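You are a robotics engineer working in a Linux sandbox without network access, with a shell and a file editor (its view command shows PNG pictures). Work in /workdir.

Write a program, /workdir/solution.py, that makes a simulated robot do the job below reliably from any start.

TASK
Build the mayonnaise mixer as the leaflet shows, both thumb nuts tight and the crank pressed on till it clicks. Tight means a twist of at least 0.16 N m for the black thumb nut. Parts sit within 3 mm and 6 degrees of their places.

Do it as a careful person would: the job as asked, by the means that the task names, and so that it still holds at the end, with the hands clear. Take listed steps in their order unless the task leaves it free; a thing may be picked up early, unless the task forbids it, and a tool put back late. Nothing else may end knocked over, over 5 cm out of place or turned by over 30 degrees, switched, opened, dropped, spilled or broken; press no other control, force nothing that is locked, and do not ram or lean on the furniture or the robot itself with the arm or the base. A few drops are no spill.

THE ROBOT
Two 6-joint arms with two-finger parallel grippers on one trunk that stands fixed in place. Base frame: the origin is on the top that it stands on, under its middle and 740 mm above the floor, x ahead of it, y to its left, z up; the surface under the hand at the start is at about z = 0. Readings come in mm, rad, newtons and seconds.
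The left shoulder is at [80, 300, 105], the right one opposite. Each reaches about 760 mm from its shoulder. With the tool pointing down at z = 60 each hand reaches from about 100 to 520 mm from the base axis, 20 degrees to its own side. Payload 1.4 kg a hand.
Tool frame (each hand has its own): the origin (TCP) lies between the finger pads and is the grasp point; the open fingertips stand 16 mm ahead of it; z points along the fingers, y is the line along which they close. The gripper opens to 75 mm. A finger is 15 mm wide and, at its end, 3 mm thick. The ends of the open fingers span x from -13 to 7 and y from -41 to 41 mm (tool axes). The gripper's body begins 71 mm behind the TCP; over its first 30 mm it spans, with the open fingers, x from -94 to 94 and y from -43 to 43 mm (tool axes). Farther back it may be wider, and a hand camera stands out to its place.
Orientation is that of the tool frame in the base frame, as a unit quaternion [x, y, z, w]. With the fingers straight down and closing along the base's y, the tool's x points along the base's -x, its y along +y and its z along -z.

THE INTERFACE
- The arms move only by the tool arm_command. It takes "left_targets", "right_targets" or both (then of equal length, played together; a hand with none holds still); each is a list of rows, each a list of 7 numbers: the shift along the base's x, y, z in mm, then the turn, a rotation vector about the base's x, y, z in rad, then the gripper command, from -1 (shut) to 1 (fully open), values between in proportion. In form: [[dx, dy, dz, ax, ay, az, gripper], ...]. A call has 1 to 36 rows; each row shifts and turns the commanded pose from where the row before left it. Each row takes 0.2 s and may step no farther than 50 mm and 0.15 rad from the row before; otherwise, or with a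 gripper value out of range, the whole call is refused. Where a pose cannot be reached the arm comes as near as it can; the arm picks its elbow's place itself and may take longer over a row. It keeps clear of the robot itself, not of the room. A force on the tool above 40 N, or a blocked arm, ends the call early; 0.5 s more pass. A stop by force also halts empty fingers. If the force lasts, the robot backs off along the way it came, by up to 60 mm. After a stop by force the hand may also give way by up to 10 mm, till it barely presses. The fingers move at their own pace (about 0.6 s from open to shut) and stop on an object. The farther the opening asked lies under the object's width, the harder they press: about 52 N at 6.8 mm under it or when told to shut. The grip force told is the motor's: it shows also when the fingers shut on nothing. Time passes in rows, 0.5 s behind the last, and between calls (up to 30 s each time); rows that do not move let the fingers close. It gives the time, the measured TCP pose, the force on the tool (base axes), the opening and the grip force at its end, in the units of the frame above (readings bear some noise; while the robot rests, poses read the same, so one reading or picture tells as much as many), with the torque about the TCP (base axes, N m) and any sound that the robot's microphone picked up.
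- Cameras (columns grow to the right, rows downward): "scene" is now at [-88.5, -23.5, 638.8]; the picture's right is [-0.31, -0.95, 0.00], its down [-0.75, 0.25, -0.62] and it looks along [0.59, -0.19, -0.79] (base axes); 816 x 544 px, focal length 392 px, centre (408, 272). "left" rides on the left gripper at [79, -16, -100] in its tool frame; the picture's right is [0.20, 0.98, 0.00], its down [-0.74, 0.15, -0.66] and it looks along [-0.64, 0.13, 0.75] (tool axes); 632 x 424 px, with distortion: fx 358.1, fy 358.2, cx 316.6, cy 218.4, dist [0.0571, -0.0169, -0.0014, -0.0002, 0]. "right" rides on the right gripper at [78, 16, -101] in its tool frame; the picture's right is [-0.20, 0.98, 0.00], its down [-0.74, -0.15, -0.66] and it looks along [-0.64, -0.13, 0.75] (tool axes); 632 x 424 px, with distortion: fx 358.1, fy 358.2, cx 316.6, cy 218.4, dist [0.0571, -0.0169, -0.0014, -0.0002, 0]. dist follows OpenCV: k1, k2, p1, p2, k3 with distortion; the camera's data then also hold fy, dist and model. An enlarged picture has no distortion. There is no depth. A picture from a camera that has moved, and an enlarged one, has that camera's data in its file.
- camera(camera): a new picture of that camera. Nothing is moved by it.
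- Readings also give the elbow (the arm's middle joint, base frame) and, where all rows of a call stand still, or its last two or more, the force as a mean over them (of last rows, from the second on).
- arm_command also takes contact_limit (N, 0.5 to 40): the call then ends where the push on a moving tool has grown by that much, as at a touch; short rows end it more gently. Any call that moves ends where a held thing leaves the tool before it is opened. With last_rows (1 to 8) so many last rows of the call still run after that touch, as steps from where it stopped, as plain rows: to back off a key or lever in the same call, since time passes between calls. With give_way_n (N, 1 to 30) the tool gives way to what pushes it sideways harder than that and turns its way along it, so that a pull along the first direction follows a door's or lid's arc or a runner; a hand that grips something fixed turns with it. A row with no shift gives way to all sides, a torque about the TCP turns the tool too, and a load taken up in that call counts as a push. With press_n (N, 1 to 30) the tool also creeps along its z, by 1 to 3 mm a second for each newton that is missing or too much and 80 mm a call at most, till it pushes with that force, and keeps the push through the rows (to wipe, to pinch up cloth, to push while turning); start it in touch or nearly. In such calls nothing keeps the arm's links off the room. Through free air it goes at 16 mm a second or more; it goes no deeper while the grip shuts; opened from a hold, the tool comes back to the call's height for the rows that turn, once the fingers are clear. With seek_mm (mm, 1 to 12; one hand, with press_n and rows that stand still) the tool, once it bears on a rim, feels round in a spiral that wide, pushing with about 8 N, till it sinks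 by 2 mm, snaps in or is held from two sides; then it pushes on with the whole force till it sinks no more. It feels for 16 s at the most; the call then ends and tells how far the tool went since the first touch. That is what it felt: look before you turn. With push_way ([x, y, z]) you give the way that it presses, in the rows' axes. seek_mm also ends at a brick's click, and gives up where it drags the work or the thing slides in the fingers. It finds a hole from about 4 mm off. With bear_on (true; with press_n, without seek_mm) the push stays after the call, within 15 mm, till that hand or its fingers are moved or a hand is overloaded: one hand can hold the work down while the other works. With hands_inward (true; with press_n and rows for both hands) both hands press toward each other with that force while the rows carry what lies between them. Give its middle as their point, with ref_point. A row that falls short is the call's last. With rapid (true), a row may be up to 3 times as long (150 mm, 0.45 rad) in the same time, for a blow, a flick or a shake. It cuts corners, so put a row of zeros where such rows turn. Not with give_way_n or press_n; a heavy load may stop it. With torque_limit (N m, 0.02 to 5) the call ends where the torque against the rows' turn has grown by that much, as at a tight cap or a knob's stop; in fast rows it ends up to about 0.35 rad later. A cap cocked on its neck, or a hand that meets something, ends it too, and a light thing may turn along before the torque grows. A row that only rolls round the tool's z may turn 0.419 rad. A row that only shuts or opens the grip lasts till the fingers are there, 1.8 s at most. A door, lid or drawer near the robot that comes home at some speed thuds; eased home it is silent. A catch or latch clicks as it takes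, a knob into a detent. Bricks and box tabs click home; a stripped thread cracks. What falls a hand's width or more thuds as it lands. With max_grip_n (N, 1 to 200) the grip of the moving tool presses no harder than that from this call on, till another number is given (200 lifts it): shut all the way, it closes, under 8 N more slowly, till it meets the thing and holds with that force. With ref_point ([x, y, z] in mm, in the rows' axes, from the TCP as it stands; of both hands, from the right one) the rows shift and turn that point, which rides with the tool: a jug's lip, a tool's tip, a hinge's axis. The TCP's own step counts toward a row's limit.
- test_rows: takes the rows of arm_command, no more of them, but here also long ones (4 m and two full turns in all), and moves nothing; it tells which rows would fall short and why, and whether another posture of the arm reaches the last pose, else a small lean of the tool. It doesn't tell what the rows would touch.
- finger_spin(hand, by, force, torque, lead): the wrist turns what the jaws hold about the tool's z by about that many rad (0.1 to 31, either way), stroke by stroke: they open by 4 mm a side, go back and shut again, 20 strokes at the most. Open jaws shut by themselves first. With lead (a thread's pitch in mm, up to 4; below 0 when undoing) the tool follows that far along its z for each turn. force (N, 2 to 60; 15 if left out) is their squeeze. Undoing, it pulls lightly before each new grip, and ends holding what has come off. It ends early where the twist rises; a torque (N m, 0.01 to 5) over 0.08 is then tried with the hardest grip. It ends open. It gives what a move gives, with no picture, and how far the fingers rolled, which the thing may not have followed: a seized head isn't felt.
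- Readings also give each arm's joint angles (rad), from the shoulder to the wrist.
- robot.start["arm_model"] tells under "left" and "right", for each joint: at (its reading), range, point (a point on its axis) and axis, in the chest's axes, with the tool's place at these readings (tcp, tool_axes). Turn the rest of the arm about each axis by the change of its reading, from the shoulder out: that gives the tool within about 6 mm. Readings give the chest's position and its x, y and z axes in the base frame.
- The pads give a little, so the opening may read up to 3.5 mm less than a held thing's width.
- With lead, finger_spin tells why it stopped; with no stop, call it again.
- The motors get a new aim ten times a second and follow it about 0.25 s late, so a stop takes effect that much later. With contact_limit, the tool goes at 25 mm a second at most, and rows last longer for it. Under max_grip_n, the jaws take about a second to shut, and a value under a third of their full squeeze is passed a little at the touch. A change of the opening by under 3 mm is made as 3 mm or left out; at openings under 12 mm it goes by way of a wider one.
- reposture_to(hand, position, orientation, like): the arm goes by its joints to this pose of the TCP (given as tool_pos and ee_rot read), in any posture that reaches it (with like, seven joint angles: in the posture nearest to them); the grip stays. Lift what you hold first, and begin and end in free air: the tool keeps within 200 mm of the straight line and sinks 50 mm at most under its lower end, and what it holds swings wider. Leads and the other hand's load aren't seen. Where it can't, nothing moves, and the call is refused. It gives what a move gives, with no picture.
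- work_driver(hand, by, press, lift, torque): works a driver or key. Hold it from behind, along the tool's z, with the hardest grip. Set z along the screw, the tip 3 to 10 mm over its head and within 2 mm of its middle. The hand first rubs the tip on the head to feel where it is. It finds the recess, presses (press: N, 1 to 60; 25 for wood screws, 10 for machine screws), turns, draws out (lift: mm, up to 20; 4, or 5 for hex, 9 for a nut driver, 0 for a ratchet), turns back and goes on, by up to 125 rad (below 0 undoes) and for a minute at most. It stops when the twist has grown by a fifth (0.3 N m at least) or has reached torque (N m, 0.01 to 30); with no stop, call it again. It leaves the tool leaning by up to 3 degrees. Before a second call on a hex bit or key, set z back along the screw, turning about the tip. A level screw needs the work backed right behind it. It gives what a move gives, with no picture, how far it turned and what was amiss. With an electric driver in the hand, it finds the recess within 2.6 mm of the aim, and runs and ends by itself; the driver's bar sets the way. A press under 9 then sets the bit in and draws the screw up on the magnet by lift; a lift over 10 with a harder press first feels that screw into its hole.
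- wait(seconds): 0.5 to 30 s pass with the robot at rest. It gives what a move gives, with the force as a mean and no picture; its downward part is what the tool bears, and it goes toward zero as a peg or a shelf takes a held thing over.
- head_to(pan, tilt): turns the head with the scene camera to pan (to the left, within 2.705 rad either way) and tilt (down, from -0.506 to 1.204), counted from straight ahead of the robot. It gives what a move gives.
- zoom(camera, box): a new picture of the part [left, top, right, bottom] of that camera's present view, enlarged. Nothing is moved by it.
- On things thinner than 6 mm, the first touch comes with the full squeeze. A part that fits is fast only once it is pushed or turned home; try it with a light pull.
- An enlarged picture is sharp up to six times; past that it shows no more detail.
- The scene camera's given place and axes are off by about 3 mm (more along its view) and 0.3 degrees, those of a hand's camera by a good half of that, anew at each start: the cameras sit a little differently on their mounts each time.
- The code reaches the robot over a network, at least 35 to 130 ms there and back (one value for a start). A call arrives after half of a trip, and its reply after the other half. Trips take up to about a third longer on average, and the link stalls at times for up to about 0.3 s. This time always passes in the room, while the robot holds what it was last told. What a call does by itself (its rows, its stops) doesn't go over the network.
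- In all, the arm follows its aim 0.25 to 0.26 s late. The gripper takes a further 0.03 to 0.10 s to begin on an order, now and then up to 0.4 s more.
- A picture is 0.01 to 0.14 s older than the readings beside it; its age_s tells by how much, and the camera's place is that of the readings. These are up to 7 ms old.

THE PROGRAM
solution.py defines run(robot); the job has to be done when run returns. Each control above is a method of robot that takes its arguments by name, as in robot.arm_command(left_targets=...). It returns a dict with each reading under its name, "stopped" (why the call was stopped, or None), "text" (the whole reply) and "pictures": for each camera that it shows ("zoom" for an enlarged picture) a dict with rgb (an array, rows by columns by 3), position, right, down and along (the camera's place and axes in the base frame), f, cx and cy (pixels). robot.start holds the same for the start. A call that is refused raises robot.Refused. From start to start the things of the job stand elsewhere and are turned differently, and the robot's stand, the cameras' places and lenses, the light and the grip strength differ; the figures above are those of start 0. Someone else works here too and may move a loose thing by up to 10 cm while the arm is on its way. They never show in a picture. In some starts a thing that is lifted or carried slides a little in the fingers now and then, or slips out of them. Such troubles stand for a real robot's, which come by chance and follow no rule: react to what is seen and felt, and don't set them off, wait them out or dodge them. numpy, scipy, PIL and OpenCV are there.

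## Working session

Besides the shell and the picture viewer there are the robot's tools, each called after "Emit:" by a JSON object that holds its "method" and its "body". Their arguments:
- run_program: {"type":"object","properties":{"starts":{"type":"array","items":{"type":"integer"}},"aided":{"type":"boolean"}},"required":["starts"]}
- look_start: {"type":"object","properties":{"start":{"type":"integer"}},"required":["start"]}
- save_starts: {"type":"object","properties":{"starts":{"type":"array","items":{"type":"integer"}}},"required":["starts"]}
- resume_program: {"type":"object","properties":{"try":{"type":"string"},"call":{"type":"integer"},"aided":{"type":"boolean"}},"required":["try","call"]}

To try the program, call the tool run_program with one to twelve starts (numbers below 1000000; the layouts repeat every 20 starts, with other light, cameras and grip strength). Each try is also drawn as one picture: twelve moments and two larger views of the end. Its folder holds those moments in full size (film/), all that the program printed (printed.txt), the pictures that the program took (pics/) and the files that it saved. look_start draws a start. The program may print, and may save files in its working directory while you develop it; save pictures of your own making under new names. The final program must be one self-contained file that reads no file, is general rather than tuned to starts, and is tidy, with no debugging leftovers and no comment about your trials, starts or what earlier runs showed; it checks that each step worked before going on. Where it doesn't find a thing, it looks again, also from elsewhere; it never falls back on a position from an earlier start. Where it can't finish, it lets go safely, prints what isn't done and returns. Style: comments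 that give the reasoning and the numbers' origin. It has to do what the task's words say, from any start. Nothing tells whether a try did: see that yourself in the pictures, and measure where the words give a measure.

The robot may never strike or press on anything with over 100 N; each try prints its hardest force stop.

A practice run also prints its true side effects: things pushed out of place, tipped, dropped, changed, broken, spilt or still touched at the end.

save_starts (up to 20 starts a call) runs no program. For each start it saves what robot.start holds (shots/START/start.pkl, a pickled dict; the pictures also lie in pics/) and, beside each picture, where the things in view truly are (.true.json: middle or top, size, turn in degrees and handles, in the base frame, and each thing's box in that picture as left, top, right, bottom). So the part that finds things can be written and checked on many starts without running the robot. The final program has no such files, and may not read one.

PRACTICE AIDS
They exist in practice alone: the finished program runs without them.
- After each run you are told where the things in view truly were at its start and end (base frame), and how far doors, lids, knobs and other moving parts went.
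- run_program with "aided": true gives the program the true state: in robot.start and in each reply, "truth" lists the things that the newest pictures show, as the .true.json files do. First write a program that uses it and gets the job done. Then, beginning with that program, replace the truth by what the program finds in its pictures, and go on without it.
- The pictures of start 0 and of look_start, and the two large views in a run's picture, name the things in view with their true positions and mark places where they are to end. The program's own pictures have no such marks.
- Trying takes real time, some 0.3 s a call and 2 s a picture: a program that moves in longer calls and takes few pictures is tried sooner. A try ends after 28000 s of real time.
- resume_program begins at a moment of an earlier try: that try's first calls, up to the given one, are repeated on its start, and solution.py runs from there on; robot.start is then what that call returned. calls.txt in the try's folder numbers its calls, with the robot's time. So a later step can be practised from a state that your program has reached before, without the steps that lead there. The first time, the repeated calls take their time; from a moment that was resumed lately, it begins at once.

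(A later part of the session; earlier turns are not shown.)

View /tmp/s.jpg

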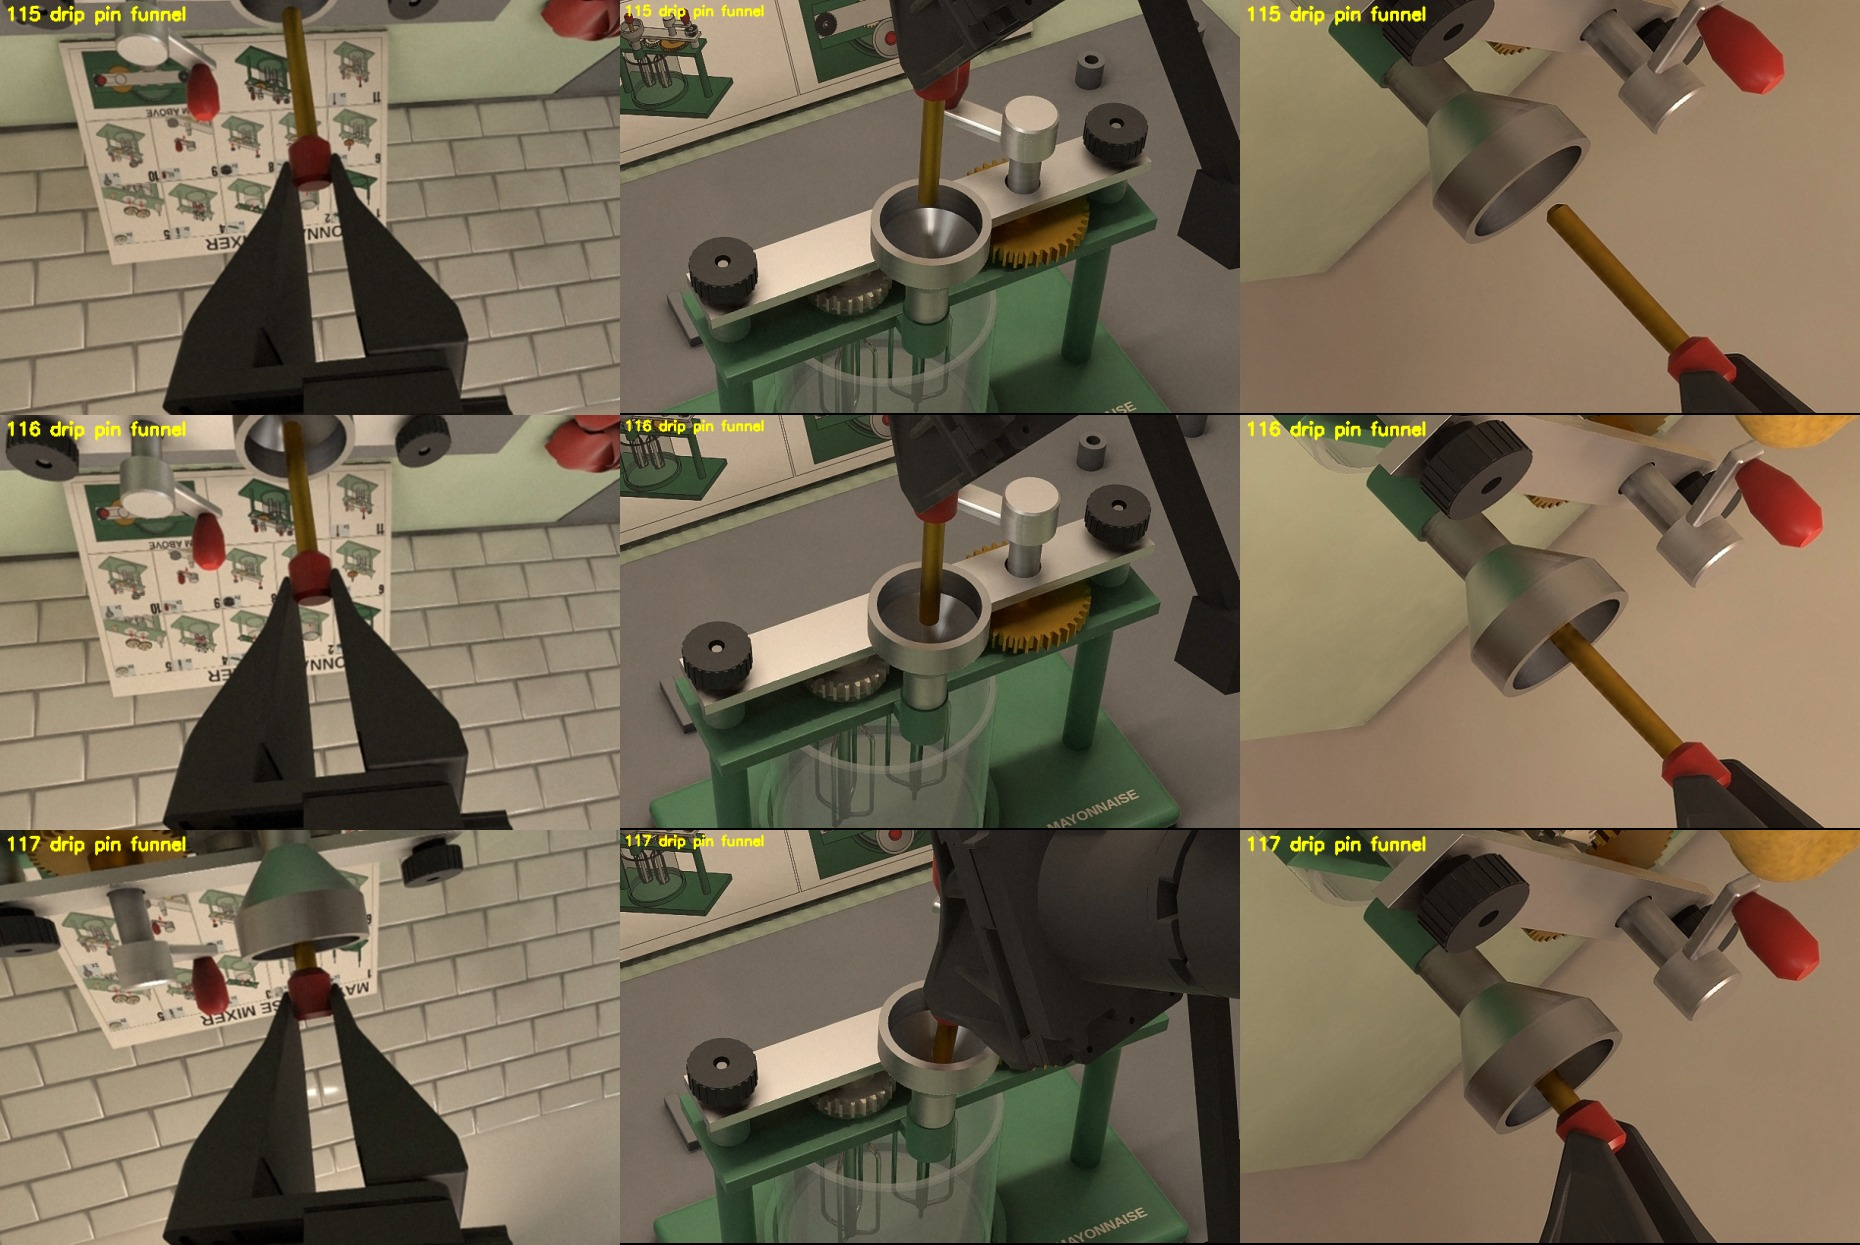

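```bash
cd /workdir/dev; wc -l *.py; cat p1_geom.py p4_parts.py
```

```text
    19 dbg.py
    64 devlog.py
    55 ex.py
     6 ex2.py
    28 kin0.py
   103 models_dev.py
   261 p1_geom.py
   242 p2_vision.py
   111 p3_kin.py
   209 p4_parts.py
   182 p5_arm.py
   141 p6_find.py
   250 p7_bench.py
   277 p8_plan.py
   441 p9_job.py
    15 run_dev.py
    11 sheet.py
     8 vc.py
    23 vl.py
  2446 total
import functools
import itertools

import cv2
import numpy as np
from scipy.linalg import eigvalsh
from scipy.sparse.csgraph import dijkstra
from scipy.spatial.distance import cdist
from scipy.spatial.transform import Rotation


# ------------------------------------------------------------------ poses
# A pose is a 4 x 4 matrix; lengths are mm, angles rad.

X, Y, Z = np.eye(3)
deg = np.radians
norm = np.linalg.norm


def pose(p=(0, 0, 0), R=None):
    T = np.eye(4)
    T[:3, 3] = p
    if R is not None:
        T[:3, :3] = R
    return T


def rot(v):
    return Rotation.from_rotvec(v).as_matrix()


def rotvec(R):
    return Rotation.from_matrix(R[..., :3, :3]).as_rotvec()


def turn(v):
    return pose(R=rot(v))


def inv(T):
    return pose(-T[:3, :3].T @ T[:3, 3], T[:3, :3].T)


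def true_up(T):
    """T with its axes made square again, so that rounding errors don't pile up."""
    U, _, Vt = np.linalg.svd(T[:3, :3])
    return pose(T[:3, 3], U @ Vt)


def apply(T, points):
    return np.asarray(points, float) @ T[:3, :3].T + T[:3, 3]


def unit(v):
    return v / (norm(v, axis=-1, keepdims=True) + 1e-12)


def angle(a, b):
    return np.arccos(np.clip(unit(a) @ unit(b), -1, 1))


def swing(a, b):
    """The shortest turn that takes direction a to b, as a rotation vector."""
    axis = np.cross(a, b)
    if norm(axis) < 1e-9:
        axis = np.cross(a, X if abs(a[0]) < 0.9 else Y)
    return unit(axis) * angle(a, b)


def moved(T, step):
    """T shifted by step[:3] and turned about its own origin by step[3:] (outer axes)."""
    return pose(T[:3, 3] + step[:3], rot(step[3:]) @ T[:3, :3])


def step_to(A, B):
    """The step for which moved(A, step) is B."""
    return np.r_[B[:3, 3] - A[:3, 3], rotvec(B[:3, :3] @ A[:3, :3].T)]


# ------------------------------------------------------------------ shapes

class Shape:
    """A thing's form in its own frame, built of turned pieces, blocks and balls.

    The one description gives the edges to look for in pictures, tells what hides what,
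    and gives distances for keeping clear."""

    def __init__(self, pitch=1.5, slack=0.1):
        self.pitch = pitch                      # mm between the points on an edge
        self.slack = slack                      # mm by which the real thing may differ
        self.lines = np.zeros((0, 6))           # point and direction of sharp edges
        self.cones = np.zeros((0, 8))           # x, y, z0, z1, r0, r1, has an outline, bore
        self.rounds = []                        # wires and rounded edges: the ends of the axis, radius, is a wire
        self.blocks = []                        # each: its planes (normal, offset)
        self.balls = np.zeros((0, 4))           # centre and radius
        self.skin = np.zeros((0, 3))            # points on the surface, its corners among them

    def line(self, a, b):
        a, b = np.array(a, float), np.array(b, float)
        n = int(norm(b - a) / self.pitch + 0.613) or 1
        points = a + np.outer((np.arange(n) + 0.5) / n, b - a)
        self.lines = np.r_[self.lines, np.c_[points, np.tile(unit(b - a), (n, 1))]]
        return self

    def path(self, *points):
            self.line(a, b)
        return self

    def circle(self, r, z, at=(0, 0)):
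        a = np.linspace(0, 2 * np.pi, int(2 * np.pi * r / self.pitch + 8.613), endpoint=False)
        c, s = np.cos(a), np.sin(a)
        self.lines = np.r_[self.lines, np.c_[at[0] + r * c, at[1] + r * s, z + 0 * a, -s, c, 0 * a]]
        return self

    def turned(self, profile, at=(0, 0), rims=None, outline=True, bore=0):
        """A solid of revolution through (radius, height) pairs from the bottom up.
        rims: which of these pairs show as sharp circles (all, if left out).
        With a bore it is a thin or clear wall, which hides nothing."""
        around = np.arange(16) * np.pi / 8
        for (r0, z0), (r1, z1) in zip(profile, profile[1:]):
            if z1 > z0:
                self.cones = np.r_[self.cones, [[*at, z0, z1, r0, r1, outline, bore]]]
                for r, z in np.linspace((r0, z0), (r1, z1), int((z1 - z0) / 25) + 2):
                    a = around[::1 if r > 15 else 2 if r > 5 else 4]
                    self.skin = np.r_[self.skin, np.c_[at[0] + r * np.cos(a), at[1] + r * np.sin(a), z + 0 * a]]
        for i, (r, z) in enumerate(profile):
            if rims is None or i in rims:
                self.circle(r, z, at)
        return self

    def box(self, xs, ys, zs, edges=True):
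        corners = np.array(list(itertools.product(xs, ys, zs)), float)
        for i, j in itertools.combinations(range(8), 2):
            if i ^ j in (1, 2, 4):
                self.skin = np.r_[self.skin, np.linspace(*corners[[i, j]], int(norm(corners[i] - corners[j]) / 15) + 2)]
                if edges:
                    self.line(corners[i], corners[j])
        self.blocks.append(np.c_[np.r_[-np.eye(3), np.eye(3)], np.r_[corners[0], -corners[7]]])
        return self

    def slab(self, x, y, height, r):
        """A plate of half-widths x and y, whose upper edges are rounded by r."""
        corners = np.array([(i * (x - r), j * (y - r), height - r) for i, j in ((1, 1), (1, -1), (-1, -1), (-1, 1))])
        self.rounds += [(a, b, r, False) for a, b in zip(corners, np.roll(corners, -1, 0))]
        return self.box((1 - x, x - 1), (1 - y, y - 1), (0, height - r), False).box(
            (r - x, x - r), (r - y, y - r), (0, height), False)

    def wire(self, r, *points):
        self.rounds += [(a, b, r, True) for a, b in zip(np.array(points), np.array(points[1:]))]
        return self

    def beads(self, balls):
        self.balls = np.r_[self.balls, balls]
        self.skin = np.r_[self.skin, *[balls[:, :3] + balls[:, 3:] * way for way in (-1, 1)]]
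        return self

    def edges(self, eye):
        """Sharp edges, and the outlines that the turned pieces have when seen from eye."""
        out = [self.lines]
        for x, y, z0, z1, r0, r1, outline, _ in self.cones:
            k = (r1 - r0) / (z1 - z0)
            cos = (r0 + k * (eye[2] - z0)) / (np.hypot(eye[0] - x, eye[1] - y) + 1e-9)
            n = int((z1 - z0) / self.pitch + 0.213)
            if outline and n and abs(cos) < 1:
                h = (np.arange(n) + 0.5) / n * (z1 - z0)
                for a in np.arctan2(eye[1] - y, eye[0] - x) + np.arccos(cos) * np.array([1, -1]):
                    along = np.array([k * np.cos(a), k * np.sin(a), 1])
                    foot = [x + r0 * np.cos(a), y + r0 * np.sin(a), z0]
                    out.append(np.c_[foot + np.outer(h, along), np.tile(unit(along), (n, 1))])
        for a, b, r, wire in self.rounds:
            way, n = unit(b - a), int(norm(b - a) / self.pitch)
            across = unit(np.cross(way, eye - a))
            for side in (across, -across):
                # On its near side a plate's rounded edge has no outline; it shades off into its shadow.
                if wire or (side @ np.cross(Z, way) > 0 and side[2] > -0.2):
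                    out.append(np.c_[np.linspace(a, b, n) + r * side, np.tile(way, (n, 1))])
        return np.concatenate(out)

    def middle(self):
        return (self.skin.min(0) + self.skin.max(0)) / 2

    def radius(self):
        return norm(self.skin - self.middle, axis=1).max()

    def hides(self, points, eye, grow=-0.25):
        """Which points are hidden from eye. Shrunk a little, a solid leaves its own edges in view."""
        hidden = np.zeros(len(points), bool)
        middle, radius = self.middle, self.radius
        rays = eye - points
        t = np.clip(((middle - points) * rays).sum(1) / (rays * rays).sum(1), 0, 1)
        near = norm(points + t[:, None] * rays - middle, axis=1) < radius + grow + 1
        p, d = points[near], rays[near]
        hit = np.zeros(len(p), bool)
        x, y, z0, z1, r0, r1 = self.cones[self.cones[:, 7] == 0, :6].T
        if len(x) and len(p):
            px, py, pz = p[:, :1] - x, p[:, 1:2] - y, p[:, 2:]
            dx, dy, dz = d[:, :1], d[:, 1:2], d[:, 2:] + 1e-9
            ta, tb = (z0 - grow / 2 - pz) / dz, (z1 + grow / 2 - pz) / dz
            t0, t1 = np.maximum(np.minimum(ta, tb), 0), np.minimum(np.maximum(ta, tb), 1)
            k = (r1 - r0) / (z1 - z0)
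            r, dr = r0 + grow + k * (pz - z0), k * dz
            a, b, c = dx * dx + dy * dy - dr * dr, px * dx + py * dy - r * dr, px * px + py * py - r * r
            inside = [(a * t + 2 * b) * t + c < 0 for t in (t0, t1, np.clip(-b / (a + 1e-12), t0, t1))]
            hit |= ((t1 > t0) & np.any(inside, 0)).any(1)
        for planes in self.blocks if len(p) else []:
            gap, rate = p @ planes[:, :3].T + planes[:, 3] - grow, d @ planes[:, :3].T + 1e-12
            t = -gap / rate
            hit |= np.where(rate < 0, t, 0).max(1).clip(0) < np.where(rate > 0, t, 1).min(1).clip(None, 1)
        # A camera isn't hidden by its own housing.
        balls = self.balls[norm(self.balls[:, :3] - eye, axis=1) > self.balls[:, 3] + 20]
        if len(balls) and len(p):
            to, way = balls[:, :3] - eye, -unit(d)
            t = (way @ to.T).clip(0, norm(d, axis=1)[:, None])
            hit |= ((to * to).sum(1) - 2 * t * (way @ to.T) + t * t < (balls[:, 3] + grow) ** 2).any(1)
        hidden[near] = hit
        return hidden

    def distance(self, points):
        """How far each point is from the solid; below naught inside it."""
        best = np.full(len(points), 1e9)
        x, y, z0, z1, r0, r1, _, bore = self.cones.T
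        if len(x):
            z, r = points[:, 2:], np.hypot(points[:, :1] - x, points[:, 1:2] - y)
            k = (r1 - r0) / (z1 - z0)
            side = (r - r0 - k * (np.clip(z, z0, z1) - z0)) / np.hypot(1, k)
            side = np.where(bore > 0, np.maximum(side, bore - r), side)
            end = np.maximum(z0 - z, z - z1)
            best = np.where((side > 0) & (end > 0), np.hypot(side, end), np.maximum(side, end)).min(1)
        for planes in self.blocks:
            gaps = points @ planes[:, :3].T + planes[:, 3]
            best = np.minimum(best, norm(gaps.clip(0), axis=1) + gaps.max(1).clip(None, 0))
        if len(self.balls):
            best = np.minimum(best, (cdist(points, self.balls[:, :3]) - self.balls[:, 3]).min(1))
        return best


class Body:
    """A frame, with or without a shape, that stands in the room or rides on a parent."""

    def __init__(self, name, shape=None, T=None, parent=None, grow=-0.25):
        self.name, self.shape, self.parent, self.grow = name, shape, parent, grow
        self.local = np.eye(4) if T is None else T

    @property
    def T(self):
        return self.local if self.parent is None else self.parent.T @ self.local

    @T.setter
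    def T(self, T):
        self.local = true_up(T if self.parent is None else inv(self.parent.T) @ T)

    def attach(self, parent):
        T = self.T
        self.parent = parent
        self.T = T

    def rides_on(self, other):
        return self is other or (self.parent is not None and self.parent.rides_on(other))
from p3_kin import *  #DEV


# ------------------------------------------------------------------ the kit
# Sizes were measured by laying these shapes over enlarged pictures of the parts. Each frame has
# z up from the part's underside as built in, and x along the stand toward the crank's end.

POSTS, JAR_AT, BEARINGS, AXLE, BOSS = (-95, 95), (-20, 0), (-39, -1), (48, 0), (-20, -38)
BOARD_TOP, REST_TOP = 12, 20                    # above the table
FOOT_TOP, POST_TOP, ROD_TOP = 12, 128, 176      # above the stand's underside
BOARD_HALF = np.array([160.5, 340.5])


def stand_shape():
    shape = Shape().turned([(59, FOOT_TOP), (59, 23.4)], JAR_AT, rims=[1], bore=53).circle(55, 23.4, JAR_AT)
    for x in POSTS:
        shape.turned([(7.9, FOOT_TOP), (7.9, POST_TOP), (3, POST_TOP), (3, ROD_TOP - 1), (2, ROD_TOP)], (x, 0), [0, 1, 4])
    return shape


def rack_shape():
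    """The two cups and the two sleeves that are fixed on the board, in the board's frame."""
    shape = Shape(slack=0.3)
    for at, outer, inner, top in (((-95, 295), 19.8, 15.7, 46.6), ((-95, 215), 19.8, 15.7, 46.6),
                                  ((115, -225), 8.4, 4.6, 30), ((115, -300), 8.4, 4.6, 30)):
        shape.turned([(outer, BOARD_TOP), (outer, top)], at, rims=[1], bore=inner).circle(inner, top, at)
    return shape


def rests_shape():
    """The two bars on the board that the strap lies on."""
    return (Shape().box((22, 58), (-63.5, -56.5), (BOARD_TOP, REST_TOP), False)
            .box((22, 58), (76.5, 83.5), (BOARD_TOP, REST_TOP), False))


def room_shape():
    """The table, the two walls, and room for the cloths and tins beside the board; board's frame."""
    return (Shape(slack=1).box((-450, 400), (-600, 900), (-50, 0), False)
            .box((390, 440), (-600, 900), (0, 800), False).box((-900, 400), (-640, -585), (0, 800), False)
            .box((-180, 300), (365, 650), (0, 55), False).box((-70, 90), (-585, -405), (0, 45), False))


def leaflet_shape():
    """A sheet of 420 by 300 mm, x into it and z up along it, with the lines that frame its steps."""
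    shape = Shape(4, 0.6).box((0, 8), (-210, 210), (0, 300), False).path((0, 210, 0), (0, 210, 300), (0, -210, 300), (0, -210, 0))
    for z in (7.5, 95, 183, 270):
        shape.line((0, -201, z), (0, 201, z))
    for y in np.linspace(-201, 201, 6):
        shape.line((0, y, 95), (0, y, 270))
    return shape


def gear_shape(teeth, tip, root, height):
    shape = Shape()
    for k in range(teeth):
        shape.path(*[(r * np.cos(2 * np.pi * (k + at) / teeth), r * np.sin(2 * np.pi * (k + at) / teeth), height)
                     for r, at in ((root, -0.3), (tip, -0.16), (tip, 0.16), (root, 0.3), (root, 0.7))])
    return shape.turned([((tip + root) / 2, 0), ((tip + root) / 2, height)], rims=[], outline=False)


def bridge_shape():
    shape = Shape().box((-107, 107), (-26, 26), (0, 8))
    for x in POSTS:
        shape.turned([(9, 8), (9, 28)], (x, 0)).circle(3.5, 28, (x, 0))
    for x in BEARINGS:
        shape.circle(18.8, 8, (x, 0)).circle(16.6, 8, (x, 0))
    shape.turned([(10, 8), (10, 11), (4, 11), (4, 22.5), (3, 23.5)], AXLE, rims=[0, 1, 2, 4])
    return shape.turned([(10, 0), (10, 22)], BOSS).circle(6.3, 22, BOSS)


def beater_shape():
    shape = Shape().turned([(3, 0), (3, 98), (13.4, 98), (16.3, 101), (16.3, 109), (18.5, 109), (18.5, 112),
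                            (4, 112), (4, 126), (3, 127)], rims=[2, 3, 5, 6, 7, 9])
    for a in np.arange(1, 8, 2) * np.pi / 4:
        shape.wire(1, *[(r * np.cos(a), r * np.sin(a), z) for r, z in ((2, 1), (13.7, 7.5), (13.7, 65), (3, 80))])
    # The loops take up the room that they sweep, but hide nothing.
    return shape.turned([(3, 0), (14.7, 8), (14.7, 65), (3, 81)], rims=[], outline=False, bore=0.1)


def strap_shape():
    shape = Shape().box((-107, 107), (-14, 14), (0, 6)).circle(7.9, 6, AXLE)
    for x in POSTS:
        shape.circle(3.7, 6, (x, 0))
    return shape


def crank_shape():
    return (Shape().turned([(11.7, 0), (11.7, 17)]).circle(5.3, 0).box((10, 47), (-6, 6), (0, 5.6))
            .turned([(4.9, 5.6), (8.8, 16.5), (8.9, 31.7), (4.6, 37)], KNOB, rims=[3]))


KNOB = (41, 0)
PLAIN = 0.66                                    # the share of a thing's edges that a picture shows, as a rule
ROUND = np.arange(24) * np.pi / 12              # headings of the hand about a round hold


class Kind:
    """What is alike in parts of one sort.

    holds: where the fingers can take it, as (x, y, the height that they must stay above, width,
    headings, what speaks against it). guides: the heights above its seat at which it has to find
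    a hole or a pin. tilts: in degrees, how it lies as laid out, and how it can lie after a fall.
    down: the tilts at which it can be put down. yaws: the turns about its own axis that look
    different. tint: its colour and some points inside the pieces that have it. spins: it may sit
    at any turn. leans: it can lean on the board's edge. sides: by how much the fingers may be
    askew to its flanks. play: the tilts at which it can be brought in, as its holes are wide.
    pinches: its height, if it can be taken by its top and underside when it lies on its side.
    catch: the height at which a thread or a snap stops it from sinking any farther by itself."""

    def __init__(self, shape, holds, guides, tilts=((0,), ()), down=(0,), yaws=(0,), tint=None, plain=PLAIN,
                 teeth=0, spins=True, leans=False, sides=(0,), play=(0,), pinches=(), catch=0):
        self.shape, self.holds, self.guides, self.tilts, self.down = shape, holds, guides, tilts, down
        self.tint, self.plain, self.teeth, self.spins, self.leans = tint, plain, teeth, spins, leans
        self.sides, self.play, self.pinches, self.catch = sides, play, pinches, catch
        self.yaws = np.arange(3) * 2 * np.pi / 3 / teeth if teeth else yaws


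def ring_of(radius, z):
    return np.c_[radius * np.cos(ROUND[::3]), radius * np.sin(ROUND[::3]), np.full(8, z)]


KINDS = {
    "jar": Kind(Shape().turned([(52, 0), (52, 105)], bore=48.6).circle(48.6, 105),
                [(50.3 * np.cos(a), 50.3 * np.sin(a), 84, 3.4, [a + np.pi / 2, a - np.pi / 2], 0) for a in ROUND],
                guides=[9], plain=0.45),
    "bridge": Kind(bridge_shape(), [(*BOSS, 0, 20, ROUND, 0), (*BOSS, 8, 20, ROUND, 0)], guides=[48],
                   yaws=np.arange(72) * np.pi / 36, spins=False,
                   tint=("green", [(x, y, 8) for x in (-75, 25, 72) for y in (-18, 18)])),
    "beater": Kind(beater_shape(), [(0, 0, 112, 8, ROUND, 0), (0, 0, 80, 6, ROUND, 0.5)], guides=[108, 10], tilts=((0,), (88,)), down=(88,), teeth=4, plain=0.6),
    "small gear": Kind(gear_shape(25, 21.5, 17.3, 8).turned([(11, 8), (11, 15)]).circle(4.3, 15),
                       [(0, 0, 8, 22, ROUND, 0), (0, 0, 0, 43, ROUND, 0.3)], guides=[16], tilts=((0,), (180,)),
                       teeth=25, tint=("cream", ring_of(13, 8)), leans=True),
    "large gear": Kind(gear_shape(40, 32, 28.5, 8).turned([(10.7, 8), (10.7, 15), (7, 15), (7, 45), (5, 45),
                                                           (5, 57), (4, 58)], rims=[0, 1, 2, 3, 6]),
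                       [(0, 0, 26, 14, ROUND, 0)], guides=[12.5], tilts=((0,), (118,)),
                       teeth=40, tint=("brass", ring_of(22, 5)), plain=0.58),
    "strap": Kind(strap_shape(), [(x, 0, z, 28, [0, np.pi], abs(x) / 60 + z / 6 + 1)
                                  for x in (0, -10, 10, -20, 20) for z in (-6, -0.5)],
                  sides=(-15, -12, -9, 0, 9, 12, 15), play=(-8, -4, 0, 4, 8), guides=[41, 28, 20], yaws=np.arange(72) * np.pi / 36, spins=False,
                  tint=("steel", [(x, 0, 6) for x in (-75, -40, -5, 25, 72)])),
    "nut": Kind(Shape().turned([(6.5, 0), (6.5, 4.5), (13.3, 4.5), (13.3, 16)]).circle(3.1, 16).circle(3.1, 0),
                [(0, 0, 2, 26.6, ROUND, 0)], guides=[14], catch=6, tilts=((0,), (90, 180)), tint=("black", ring_of(8, 10)), leans=True),
    "crank": Kind(crank_shape(), [(0, 0, 1, 23.4, ROUND, 0), (0, 0, 6, 23.4, ROUND, 0.1)], guides=[13], catch=7,
                  tilts=((89, -89), (0,)), down=(0, 89, -89), spins=False, yaws=np.arange(36) * np.pi / 18, pinches=[17],
                  tint=("red", [(*KNOB, z) for z in (17, 22, 27, 32)]), plain=0.58),
    "funnel": Kind(Shape().turned([(4.5, 0), (4.5, 20), (9, 20), (9, 39), (24, 59), (24, 73)],
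                                  rims=[0, 2, 4, 5]).circle(20.4, 73),
                   [(0, 0, 57, 48, ROUND, 0), (0, 0, 22, 18, ROUND, 0.3)], guides=[20], tilts=((0,), (72, 180)), down=(72,)),
    "pin": Kind(Shape().turned([(3.5, 0), (3.5, 61), (8, 61), (8, 74), (6, 76)], rims=[2, 3, 4]),
                [(0, 0, 63, 16, ROUND, 0)], guides=[50], tilts=((0,), (86, 180)), down=(86,),
                tint=("red", [(0, 0, z) for z in (64, 68, 72)])),
}


class Part(Body):
    """A part of the mixer, and its seat: where the leaflet shows it, in the frame of what bears it."""

    def __init__(self, name, kind, bearer, seat):
        self.kind = KINDS[kind]
        super().__init__(name, self.kind.shape)
        self.bearer, self.seat = bearer, pose(seat)
        self.known = self.done = False
        self.came_from = None                   # its pose before it was taken
        self.failed = []                        # poses of the tool in which it was taken to no avail

    @property
    def place(self):
        return self.bearer.T @ self.seat

    @property
    def height(self):
        return (inv(self.place) @ self.T)[2, 3]

    @property
    def threaded(self):
        """Is it over its seat, and low enough to be on its pins or in its hole?"""
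        x, y, z = (inv(self.place) @ self.T)[:3, 3]
        return np.hypot(x, y) < 8 and -5 < z < self.kind.guides[0] + 3

    @property
    def caught(self):
        """Has it got as far as its thread or snap?"""
        return self.threaded and self.kind.catch > 0 and self.height < self.kind.catch + 2.5

    def miss(self):
        """How far it is off its place: mm and rad."""
        step = step_to(self.place, self.T)
        return norm(step[:3]), angle(self.T[:3, 2], self.place[:3, 2]) if self.kind.spins else norm(step[3:])

    def goals(self):
        """The poses in which it can be brought to its seat, and what speaks against each."""
        ways = list(itertools.product(ROUND if self.kind.spins else [0], deg(self.kind.play)))
        return (np.array([self.place @ turn(Z * yaw) @ turn(X * tilt) for yaw, tilt in ways]),
                np.array([30 * tilt ** 2 for _, tilt in ways]))


def parts_in_order(stand):
    """The parts in the order of the leaflet's steps 2 to 11; step 1, the stand, is there already."""
    jar = Part("jar", "jar", stand, (*JAR_AT, FOOT_TOP + 2))
    bridge = Part("bridge", "bridge", stand, (0, 0, POST_TOP))
    sides = ("left", "right")
    beaters = [Part(f"{side} beater", "beater", bridge, (x, 0, -100)) for side, x in zip(sides, BEARINGS)]
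    gears = [Part(f"{side} small gear", "small gear", beater, (0, 0, 112)) for side, beater in zip(sides, beaters)]
    large = Part("large gear", "large gear", bridge, (*AXLE, 11))
    strap = Part("strap", "strap", stand, (0, 0, POST_TOP + 28))
    nuts = [Part(f"{side} thumb nut", "nut", stand, (x, 0, POST_TOP + 34)) for side, x in zip(sides, POSTS)]
    crank = Part("crank", "crank", large, (0, 0, 45))
    funnel = Part("funnel", "funnel", bridge, (*BOSS, 2))
    return [jar, bridge, *beaters, *gears, large, strap, *nuts, crank, funnel, Part("drip pin", "pin", funnel, (0, 0, 10))]
```

```bash
cd /workdir/dev; cat p5_arm.py
```

```text
from p4_parts import *  #DEV
from devlog import trace, record, checkpoint  #DEV


# ------------------------------------------------------------------ driving an arm

# A moving joint trails its aim by about this much (rad); it is added to the aim beforehand.
FRICTION = np.array([0.008, 0.019, 0.015, 0.024, 0.019, 0.016])
# N mm for each rad that a joint is held off its aim.
STIFFNESS = np.array([80, 80, 80, 10, 10, 10]) * 1000.0
FINEST = 0.002                                  # rad; a joint can't be set more finely
FULL_OPENING = 75.0
PLAY = loose(1.5, 0.5)                          # what the gears' play and the links' bending leave unsure


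class Upset(Exception):
    """A step didn't go as planned; the message says how."""


class Arm:
    """One arm. Postures are those that it truly has: the readings plus an offset, which its
    camera measures whenever it sees known things."""

    def __init__(self, robot, side):
        self.robot, self.side, self.base = robot, side, SHOULDERS[side]
        self.offset = np.zeros(6)
        self.lags = np.array([-FRICTION, FRICTION])     # aim less reading, going down and going up
        # The lasting part of the readings' error, as six joint offsets and a shift of the base; how unsure it is.
        self.error, self.unsure = np.zeros(9), np.diag(np.r_[deg([1, 1, 1, 4, 4, 4]), 20, 20, 20] ** 2)
        self.tool = Body(side + " hand")
        self.bulk = Body(side + " arm", parent=self.tool, grow=1.0)
        self.held, self.grip, self.asked, self.clicked = None, 0, FULL_OPENING, False
        read = pose(robot.start[side + "_tool_pos"], Rotation.from_quat(robot.start[side + "_ee_rot"]).as_matrix())
        self.camera = Body(side + " camera", T=inv(read) @ camera_pose(robot.start["pictures"][side]), parent=self.tool)
        self.nominal = self.camera.local  #DEV
        self.take(robot.start)
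        self.aim = self.read.copy()
        self.weigh_in(self.tool.T, loose(6, 90))        # the fingertips are some millimetres off, their axes far more

    def forward(self, q):
        return links(q, self.base)[3]

    def inverse(self, T):
        return inverse(T, self.base)

    @property
    def q(self):
        return self.read + self.offset

    def room(self, q):
        return room_in_joints(q - self.offset)

    def posture(self, T):
        """The posture for that tool pose. Where a joint would be at its end, the TCP still gets
        there, and the hand is turned by up to 7 degrees instead."""
        q = self.inverse(T)
        low, high = LOWEST + 0.03 + self.offset, HIGHEST - 0.03 + self.offset
        stuck, weights = np.zeros(6, bool), np.array([1, 1, 1, 10, 10, 10])
        for _ in range(4):
            stuck |= (q < low) | (q > high)
            if stuck.any() and np.isfinite(q).all():
                q = q.clip(low, high)
                q[~stuck] += np.linalg.lstsq(weights[:, None] * jacobian(q)[:, ~stuck], weights * step_to(self.forward(q), T), rcond=None)[0]
        if not np.isfinite(q).all() or norm(step_to(self.forward(q), T) * weights) > 1.3:
            raise Upset(f"the {self.side} arm can't get there")
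        return q

    def take(self, reply):
        self.reply = reply
        self.read = np.delete(reply[self.side + "_joint angles"], 2)    # the third of the seven isn't a joint
        if self.side == "left":                 # it is the right arm's mirror image
            self.read = self.read * [-1, 1, 1, 1, -1, -1] + [0, 0, 0, 0, np.pi, 0]
        self.opening, self.twist = reply[self.side + "_opening"], reply[self.side + "_torque"][2]
        self.clicked |= any(sound in reply["text"] for sound in ("snap", "click"))
        self.place_tool()

    def place_tool(self):
        self.tool.T = self.forward(self.q)
        balls = self.balls(self.q[None], self.opening)
        self.bulk.shape = Shape().beads(np.c_[apply(inv(self.tool.T), balls[0][0]), balls[1]])

    def balls(self, qs, opening):
        """The centres of the arm's balls for each posture, and their radii; the hand's come first."""
        frames = links(qs, self.base)
        sets = [(frames[3], hand_balls(opening, self.camera.local)), *zip(frames, BALLS_ON_LINKS[:3])]
        return (np.concatenate([b[:, :3] @ T[:, :3, :3].swapaxes(1, 2) + T[:, None, :3, 3] for T, b in sets], 1),
                np.concatenate([b[:, 3] for _, b in sets]))

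    def slopes(self):
        return np.c_[jacobian(self.q), np.eye(6, 3)]

    def doubt(self):
        """How unsure the tool's pose is without a picture."""
        return self.slopes() @ self.unsure @ self.slopes().T + PLAY

    def weigh_in(self, T, doubt):
        """A Kalman filter's step: the tool was seen at T."""
        H = self.slopes()
        gain = self.unsure @ H.T @ np.linalg.inv(H @ self.unsure @ H.T + doubt)
        self.error = self.error + gain @ step_to(self.forward(self.read + self.error[:6]), T)
        self.unsure = self.unsure - gain @ H @ self.unsure
        self.base = SHOULDERS[self.side] + self.error[6:]

    def learn_offset(self):
        """Take the tool's pose, as a picture has just shown it, for true."""
        self.weigh_in(self.tool.T, PLAY)
        self.offset = self.inverse(self.tool.T) - self.read
        self.place_tool()

    def send(self, aims, opening=None, **options):
        """Aim the joints at these angles, one set a row."""
        self.asked = self.asked if opening is None else min(opening, FULL_OPENING)
        # Rows that ask for more than a joint has would shift the robot's count of its aim.
        aims = [self.aim, *np.clip(aims, LOWEST + 0.01, HIGHEST - 0.01)]
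        rows = []
        for a, b in zip(aims, aims[1:]):
            A, B = self.forward(np.array([a, b]))
            step = step_to(A, B)
            n = int(max(norm(step[:3]) / 47, norm(step[3:]) / 0.145)) + 1      # a row may be 50 mm and 0.15 rad
            poses = self.forward(np.linspace(a, b, n + 1))
            rows += [[*step_to(A, B), 2 * self.asked / FULL_OPENING - 1] for A, B in zip(poses, poses[1:])]
        for i in range(0, len(rows), 36):
            self.take(self.robot.arm_command(**{self.side + "_targets": np.array(rows[i:i + 36]).tolist()}, **options))
            trace(self, rows[i:i + 36], aims[-1], options)  #DEV
            if self.reply["stopped"]:
                self.aim = self.read.copy()
                if "torque_limit" in options:   # such a stop is asked for
                    return
                raise Upset(f"the {self.side} arm was stopped: {self.reply['stopped']}")
        self.aim = aims[-1]

    def follow(self, path, learn=0.5, force=None, rest=2, **options):
        """Go through these postures, one a row, pushing with force (N) if given, and rest for some rows.
        Friction and sag change with posture and load, so the share learn of each joint's miss at the
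        end is allowed for from now on; it has to be naught when the hand touches anything."""
        at, aim, aims, way = self.read, self.aim, [], np.zeros(6)
        push = 0 if force is None else jacobian(self.q)[:3].T @ force / STIFFNESS
        for want in np.asarray(path) - self.offset:
            moves = abs(want - at) > FINEST     # else the joint keeps its aim
            way = np.where(moves, np.sign(want - at), way)
            aim = np.where(moves, want + np.where(way > 0, self.lags[1], self.lags[0]), aim)
            at = np.where(moves, want, at)
            aims.append(aim + push)
        self.send(aims + aims[-1:] * rest, **options)
        way[self.aim != aims[-1]] = 0           # a joint at its end tells nothing
        self.lags += learn * np.array([way < 0, way > 0]) * (at - self.read).clip(-0.03, 0.03)

    def line(self, goal, pace=6.0):
        """The postures on the straight way to that tool pose, pace mm (or 0.6 times as many degrees) apart."""
        step = step_to(self.tool.T, goal)
        n = int(max(norm(step[:3]), 100 * norm(step[3:])) / pace) + 1
        return [self.posture(moved(self.tool.T, step * (i + 1) / n)) for i in range(n)]

    def relax(self, **options):
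        """Aim where the arm is, so that it no longer pushes on anything."""
        self.send([self.read + self.lags.mean(0)], **options)

    def push(self, force):
        """Bear down with that force (N). Each joint is aimed past its place by just what it has to bear,
        so that the hand doesn't tilt, as it would if only its aim were lowered."""
        aim = self.read + self.lags.mean(0) - force * jacobian(self.q)[2] / STIFFNESS
        self.send([*np.linspace(self.aim, aim, 5)[1:], aim, aim])

    def seek(self):
        """Feel round for the hole under the load, and sink into it. It ends aiming where it is."""
        still = [0, 0, 0, 0, 0, 0, 2 * self.asked / FULL_OPENING - 1]
        self.take(self.robot.arm_command(**{self.side + "_targets": [still] * 2}, press_n=8, seek_mm=4, push_way=[0, 0, -1]))
        print('      seek', self.reply["stopped"], [l for l in self.reply['text'].splitlines() if 'went since' in l or 'sound' in l])  #DEV
        self.aim = self.read.copy()
        self.check_load()

    def check_load(self):
        if self.held and self.opening < max(self.grip - 4, 1.5):
            raise Upset(f"the {self.held.name} has left the fingers")

    def wrist_step(self, point, shift, yaw=None):
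        """The turn of the wrist's joints that shifts this point sideways and, if asked, turns it about
        the upright. They have far less stick-slip than the three big joints."""
        J = jacobian(self.q)[:, 3:]
        moves = J[:3] + np.cross(J[3:].T, point - self.tool.T[:3, 3]).T
        A = np.r_[moves[:2], [J[5] * (0 if yaw is None else 100)], 15 * np.eye(3)]
        return np.r_[0, 0, 0, np.linalg.lstsq(A, np.r_[shift[:2], 100 * (yaw or 0), 0, 0, 0], rcond=None)[0]]
```

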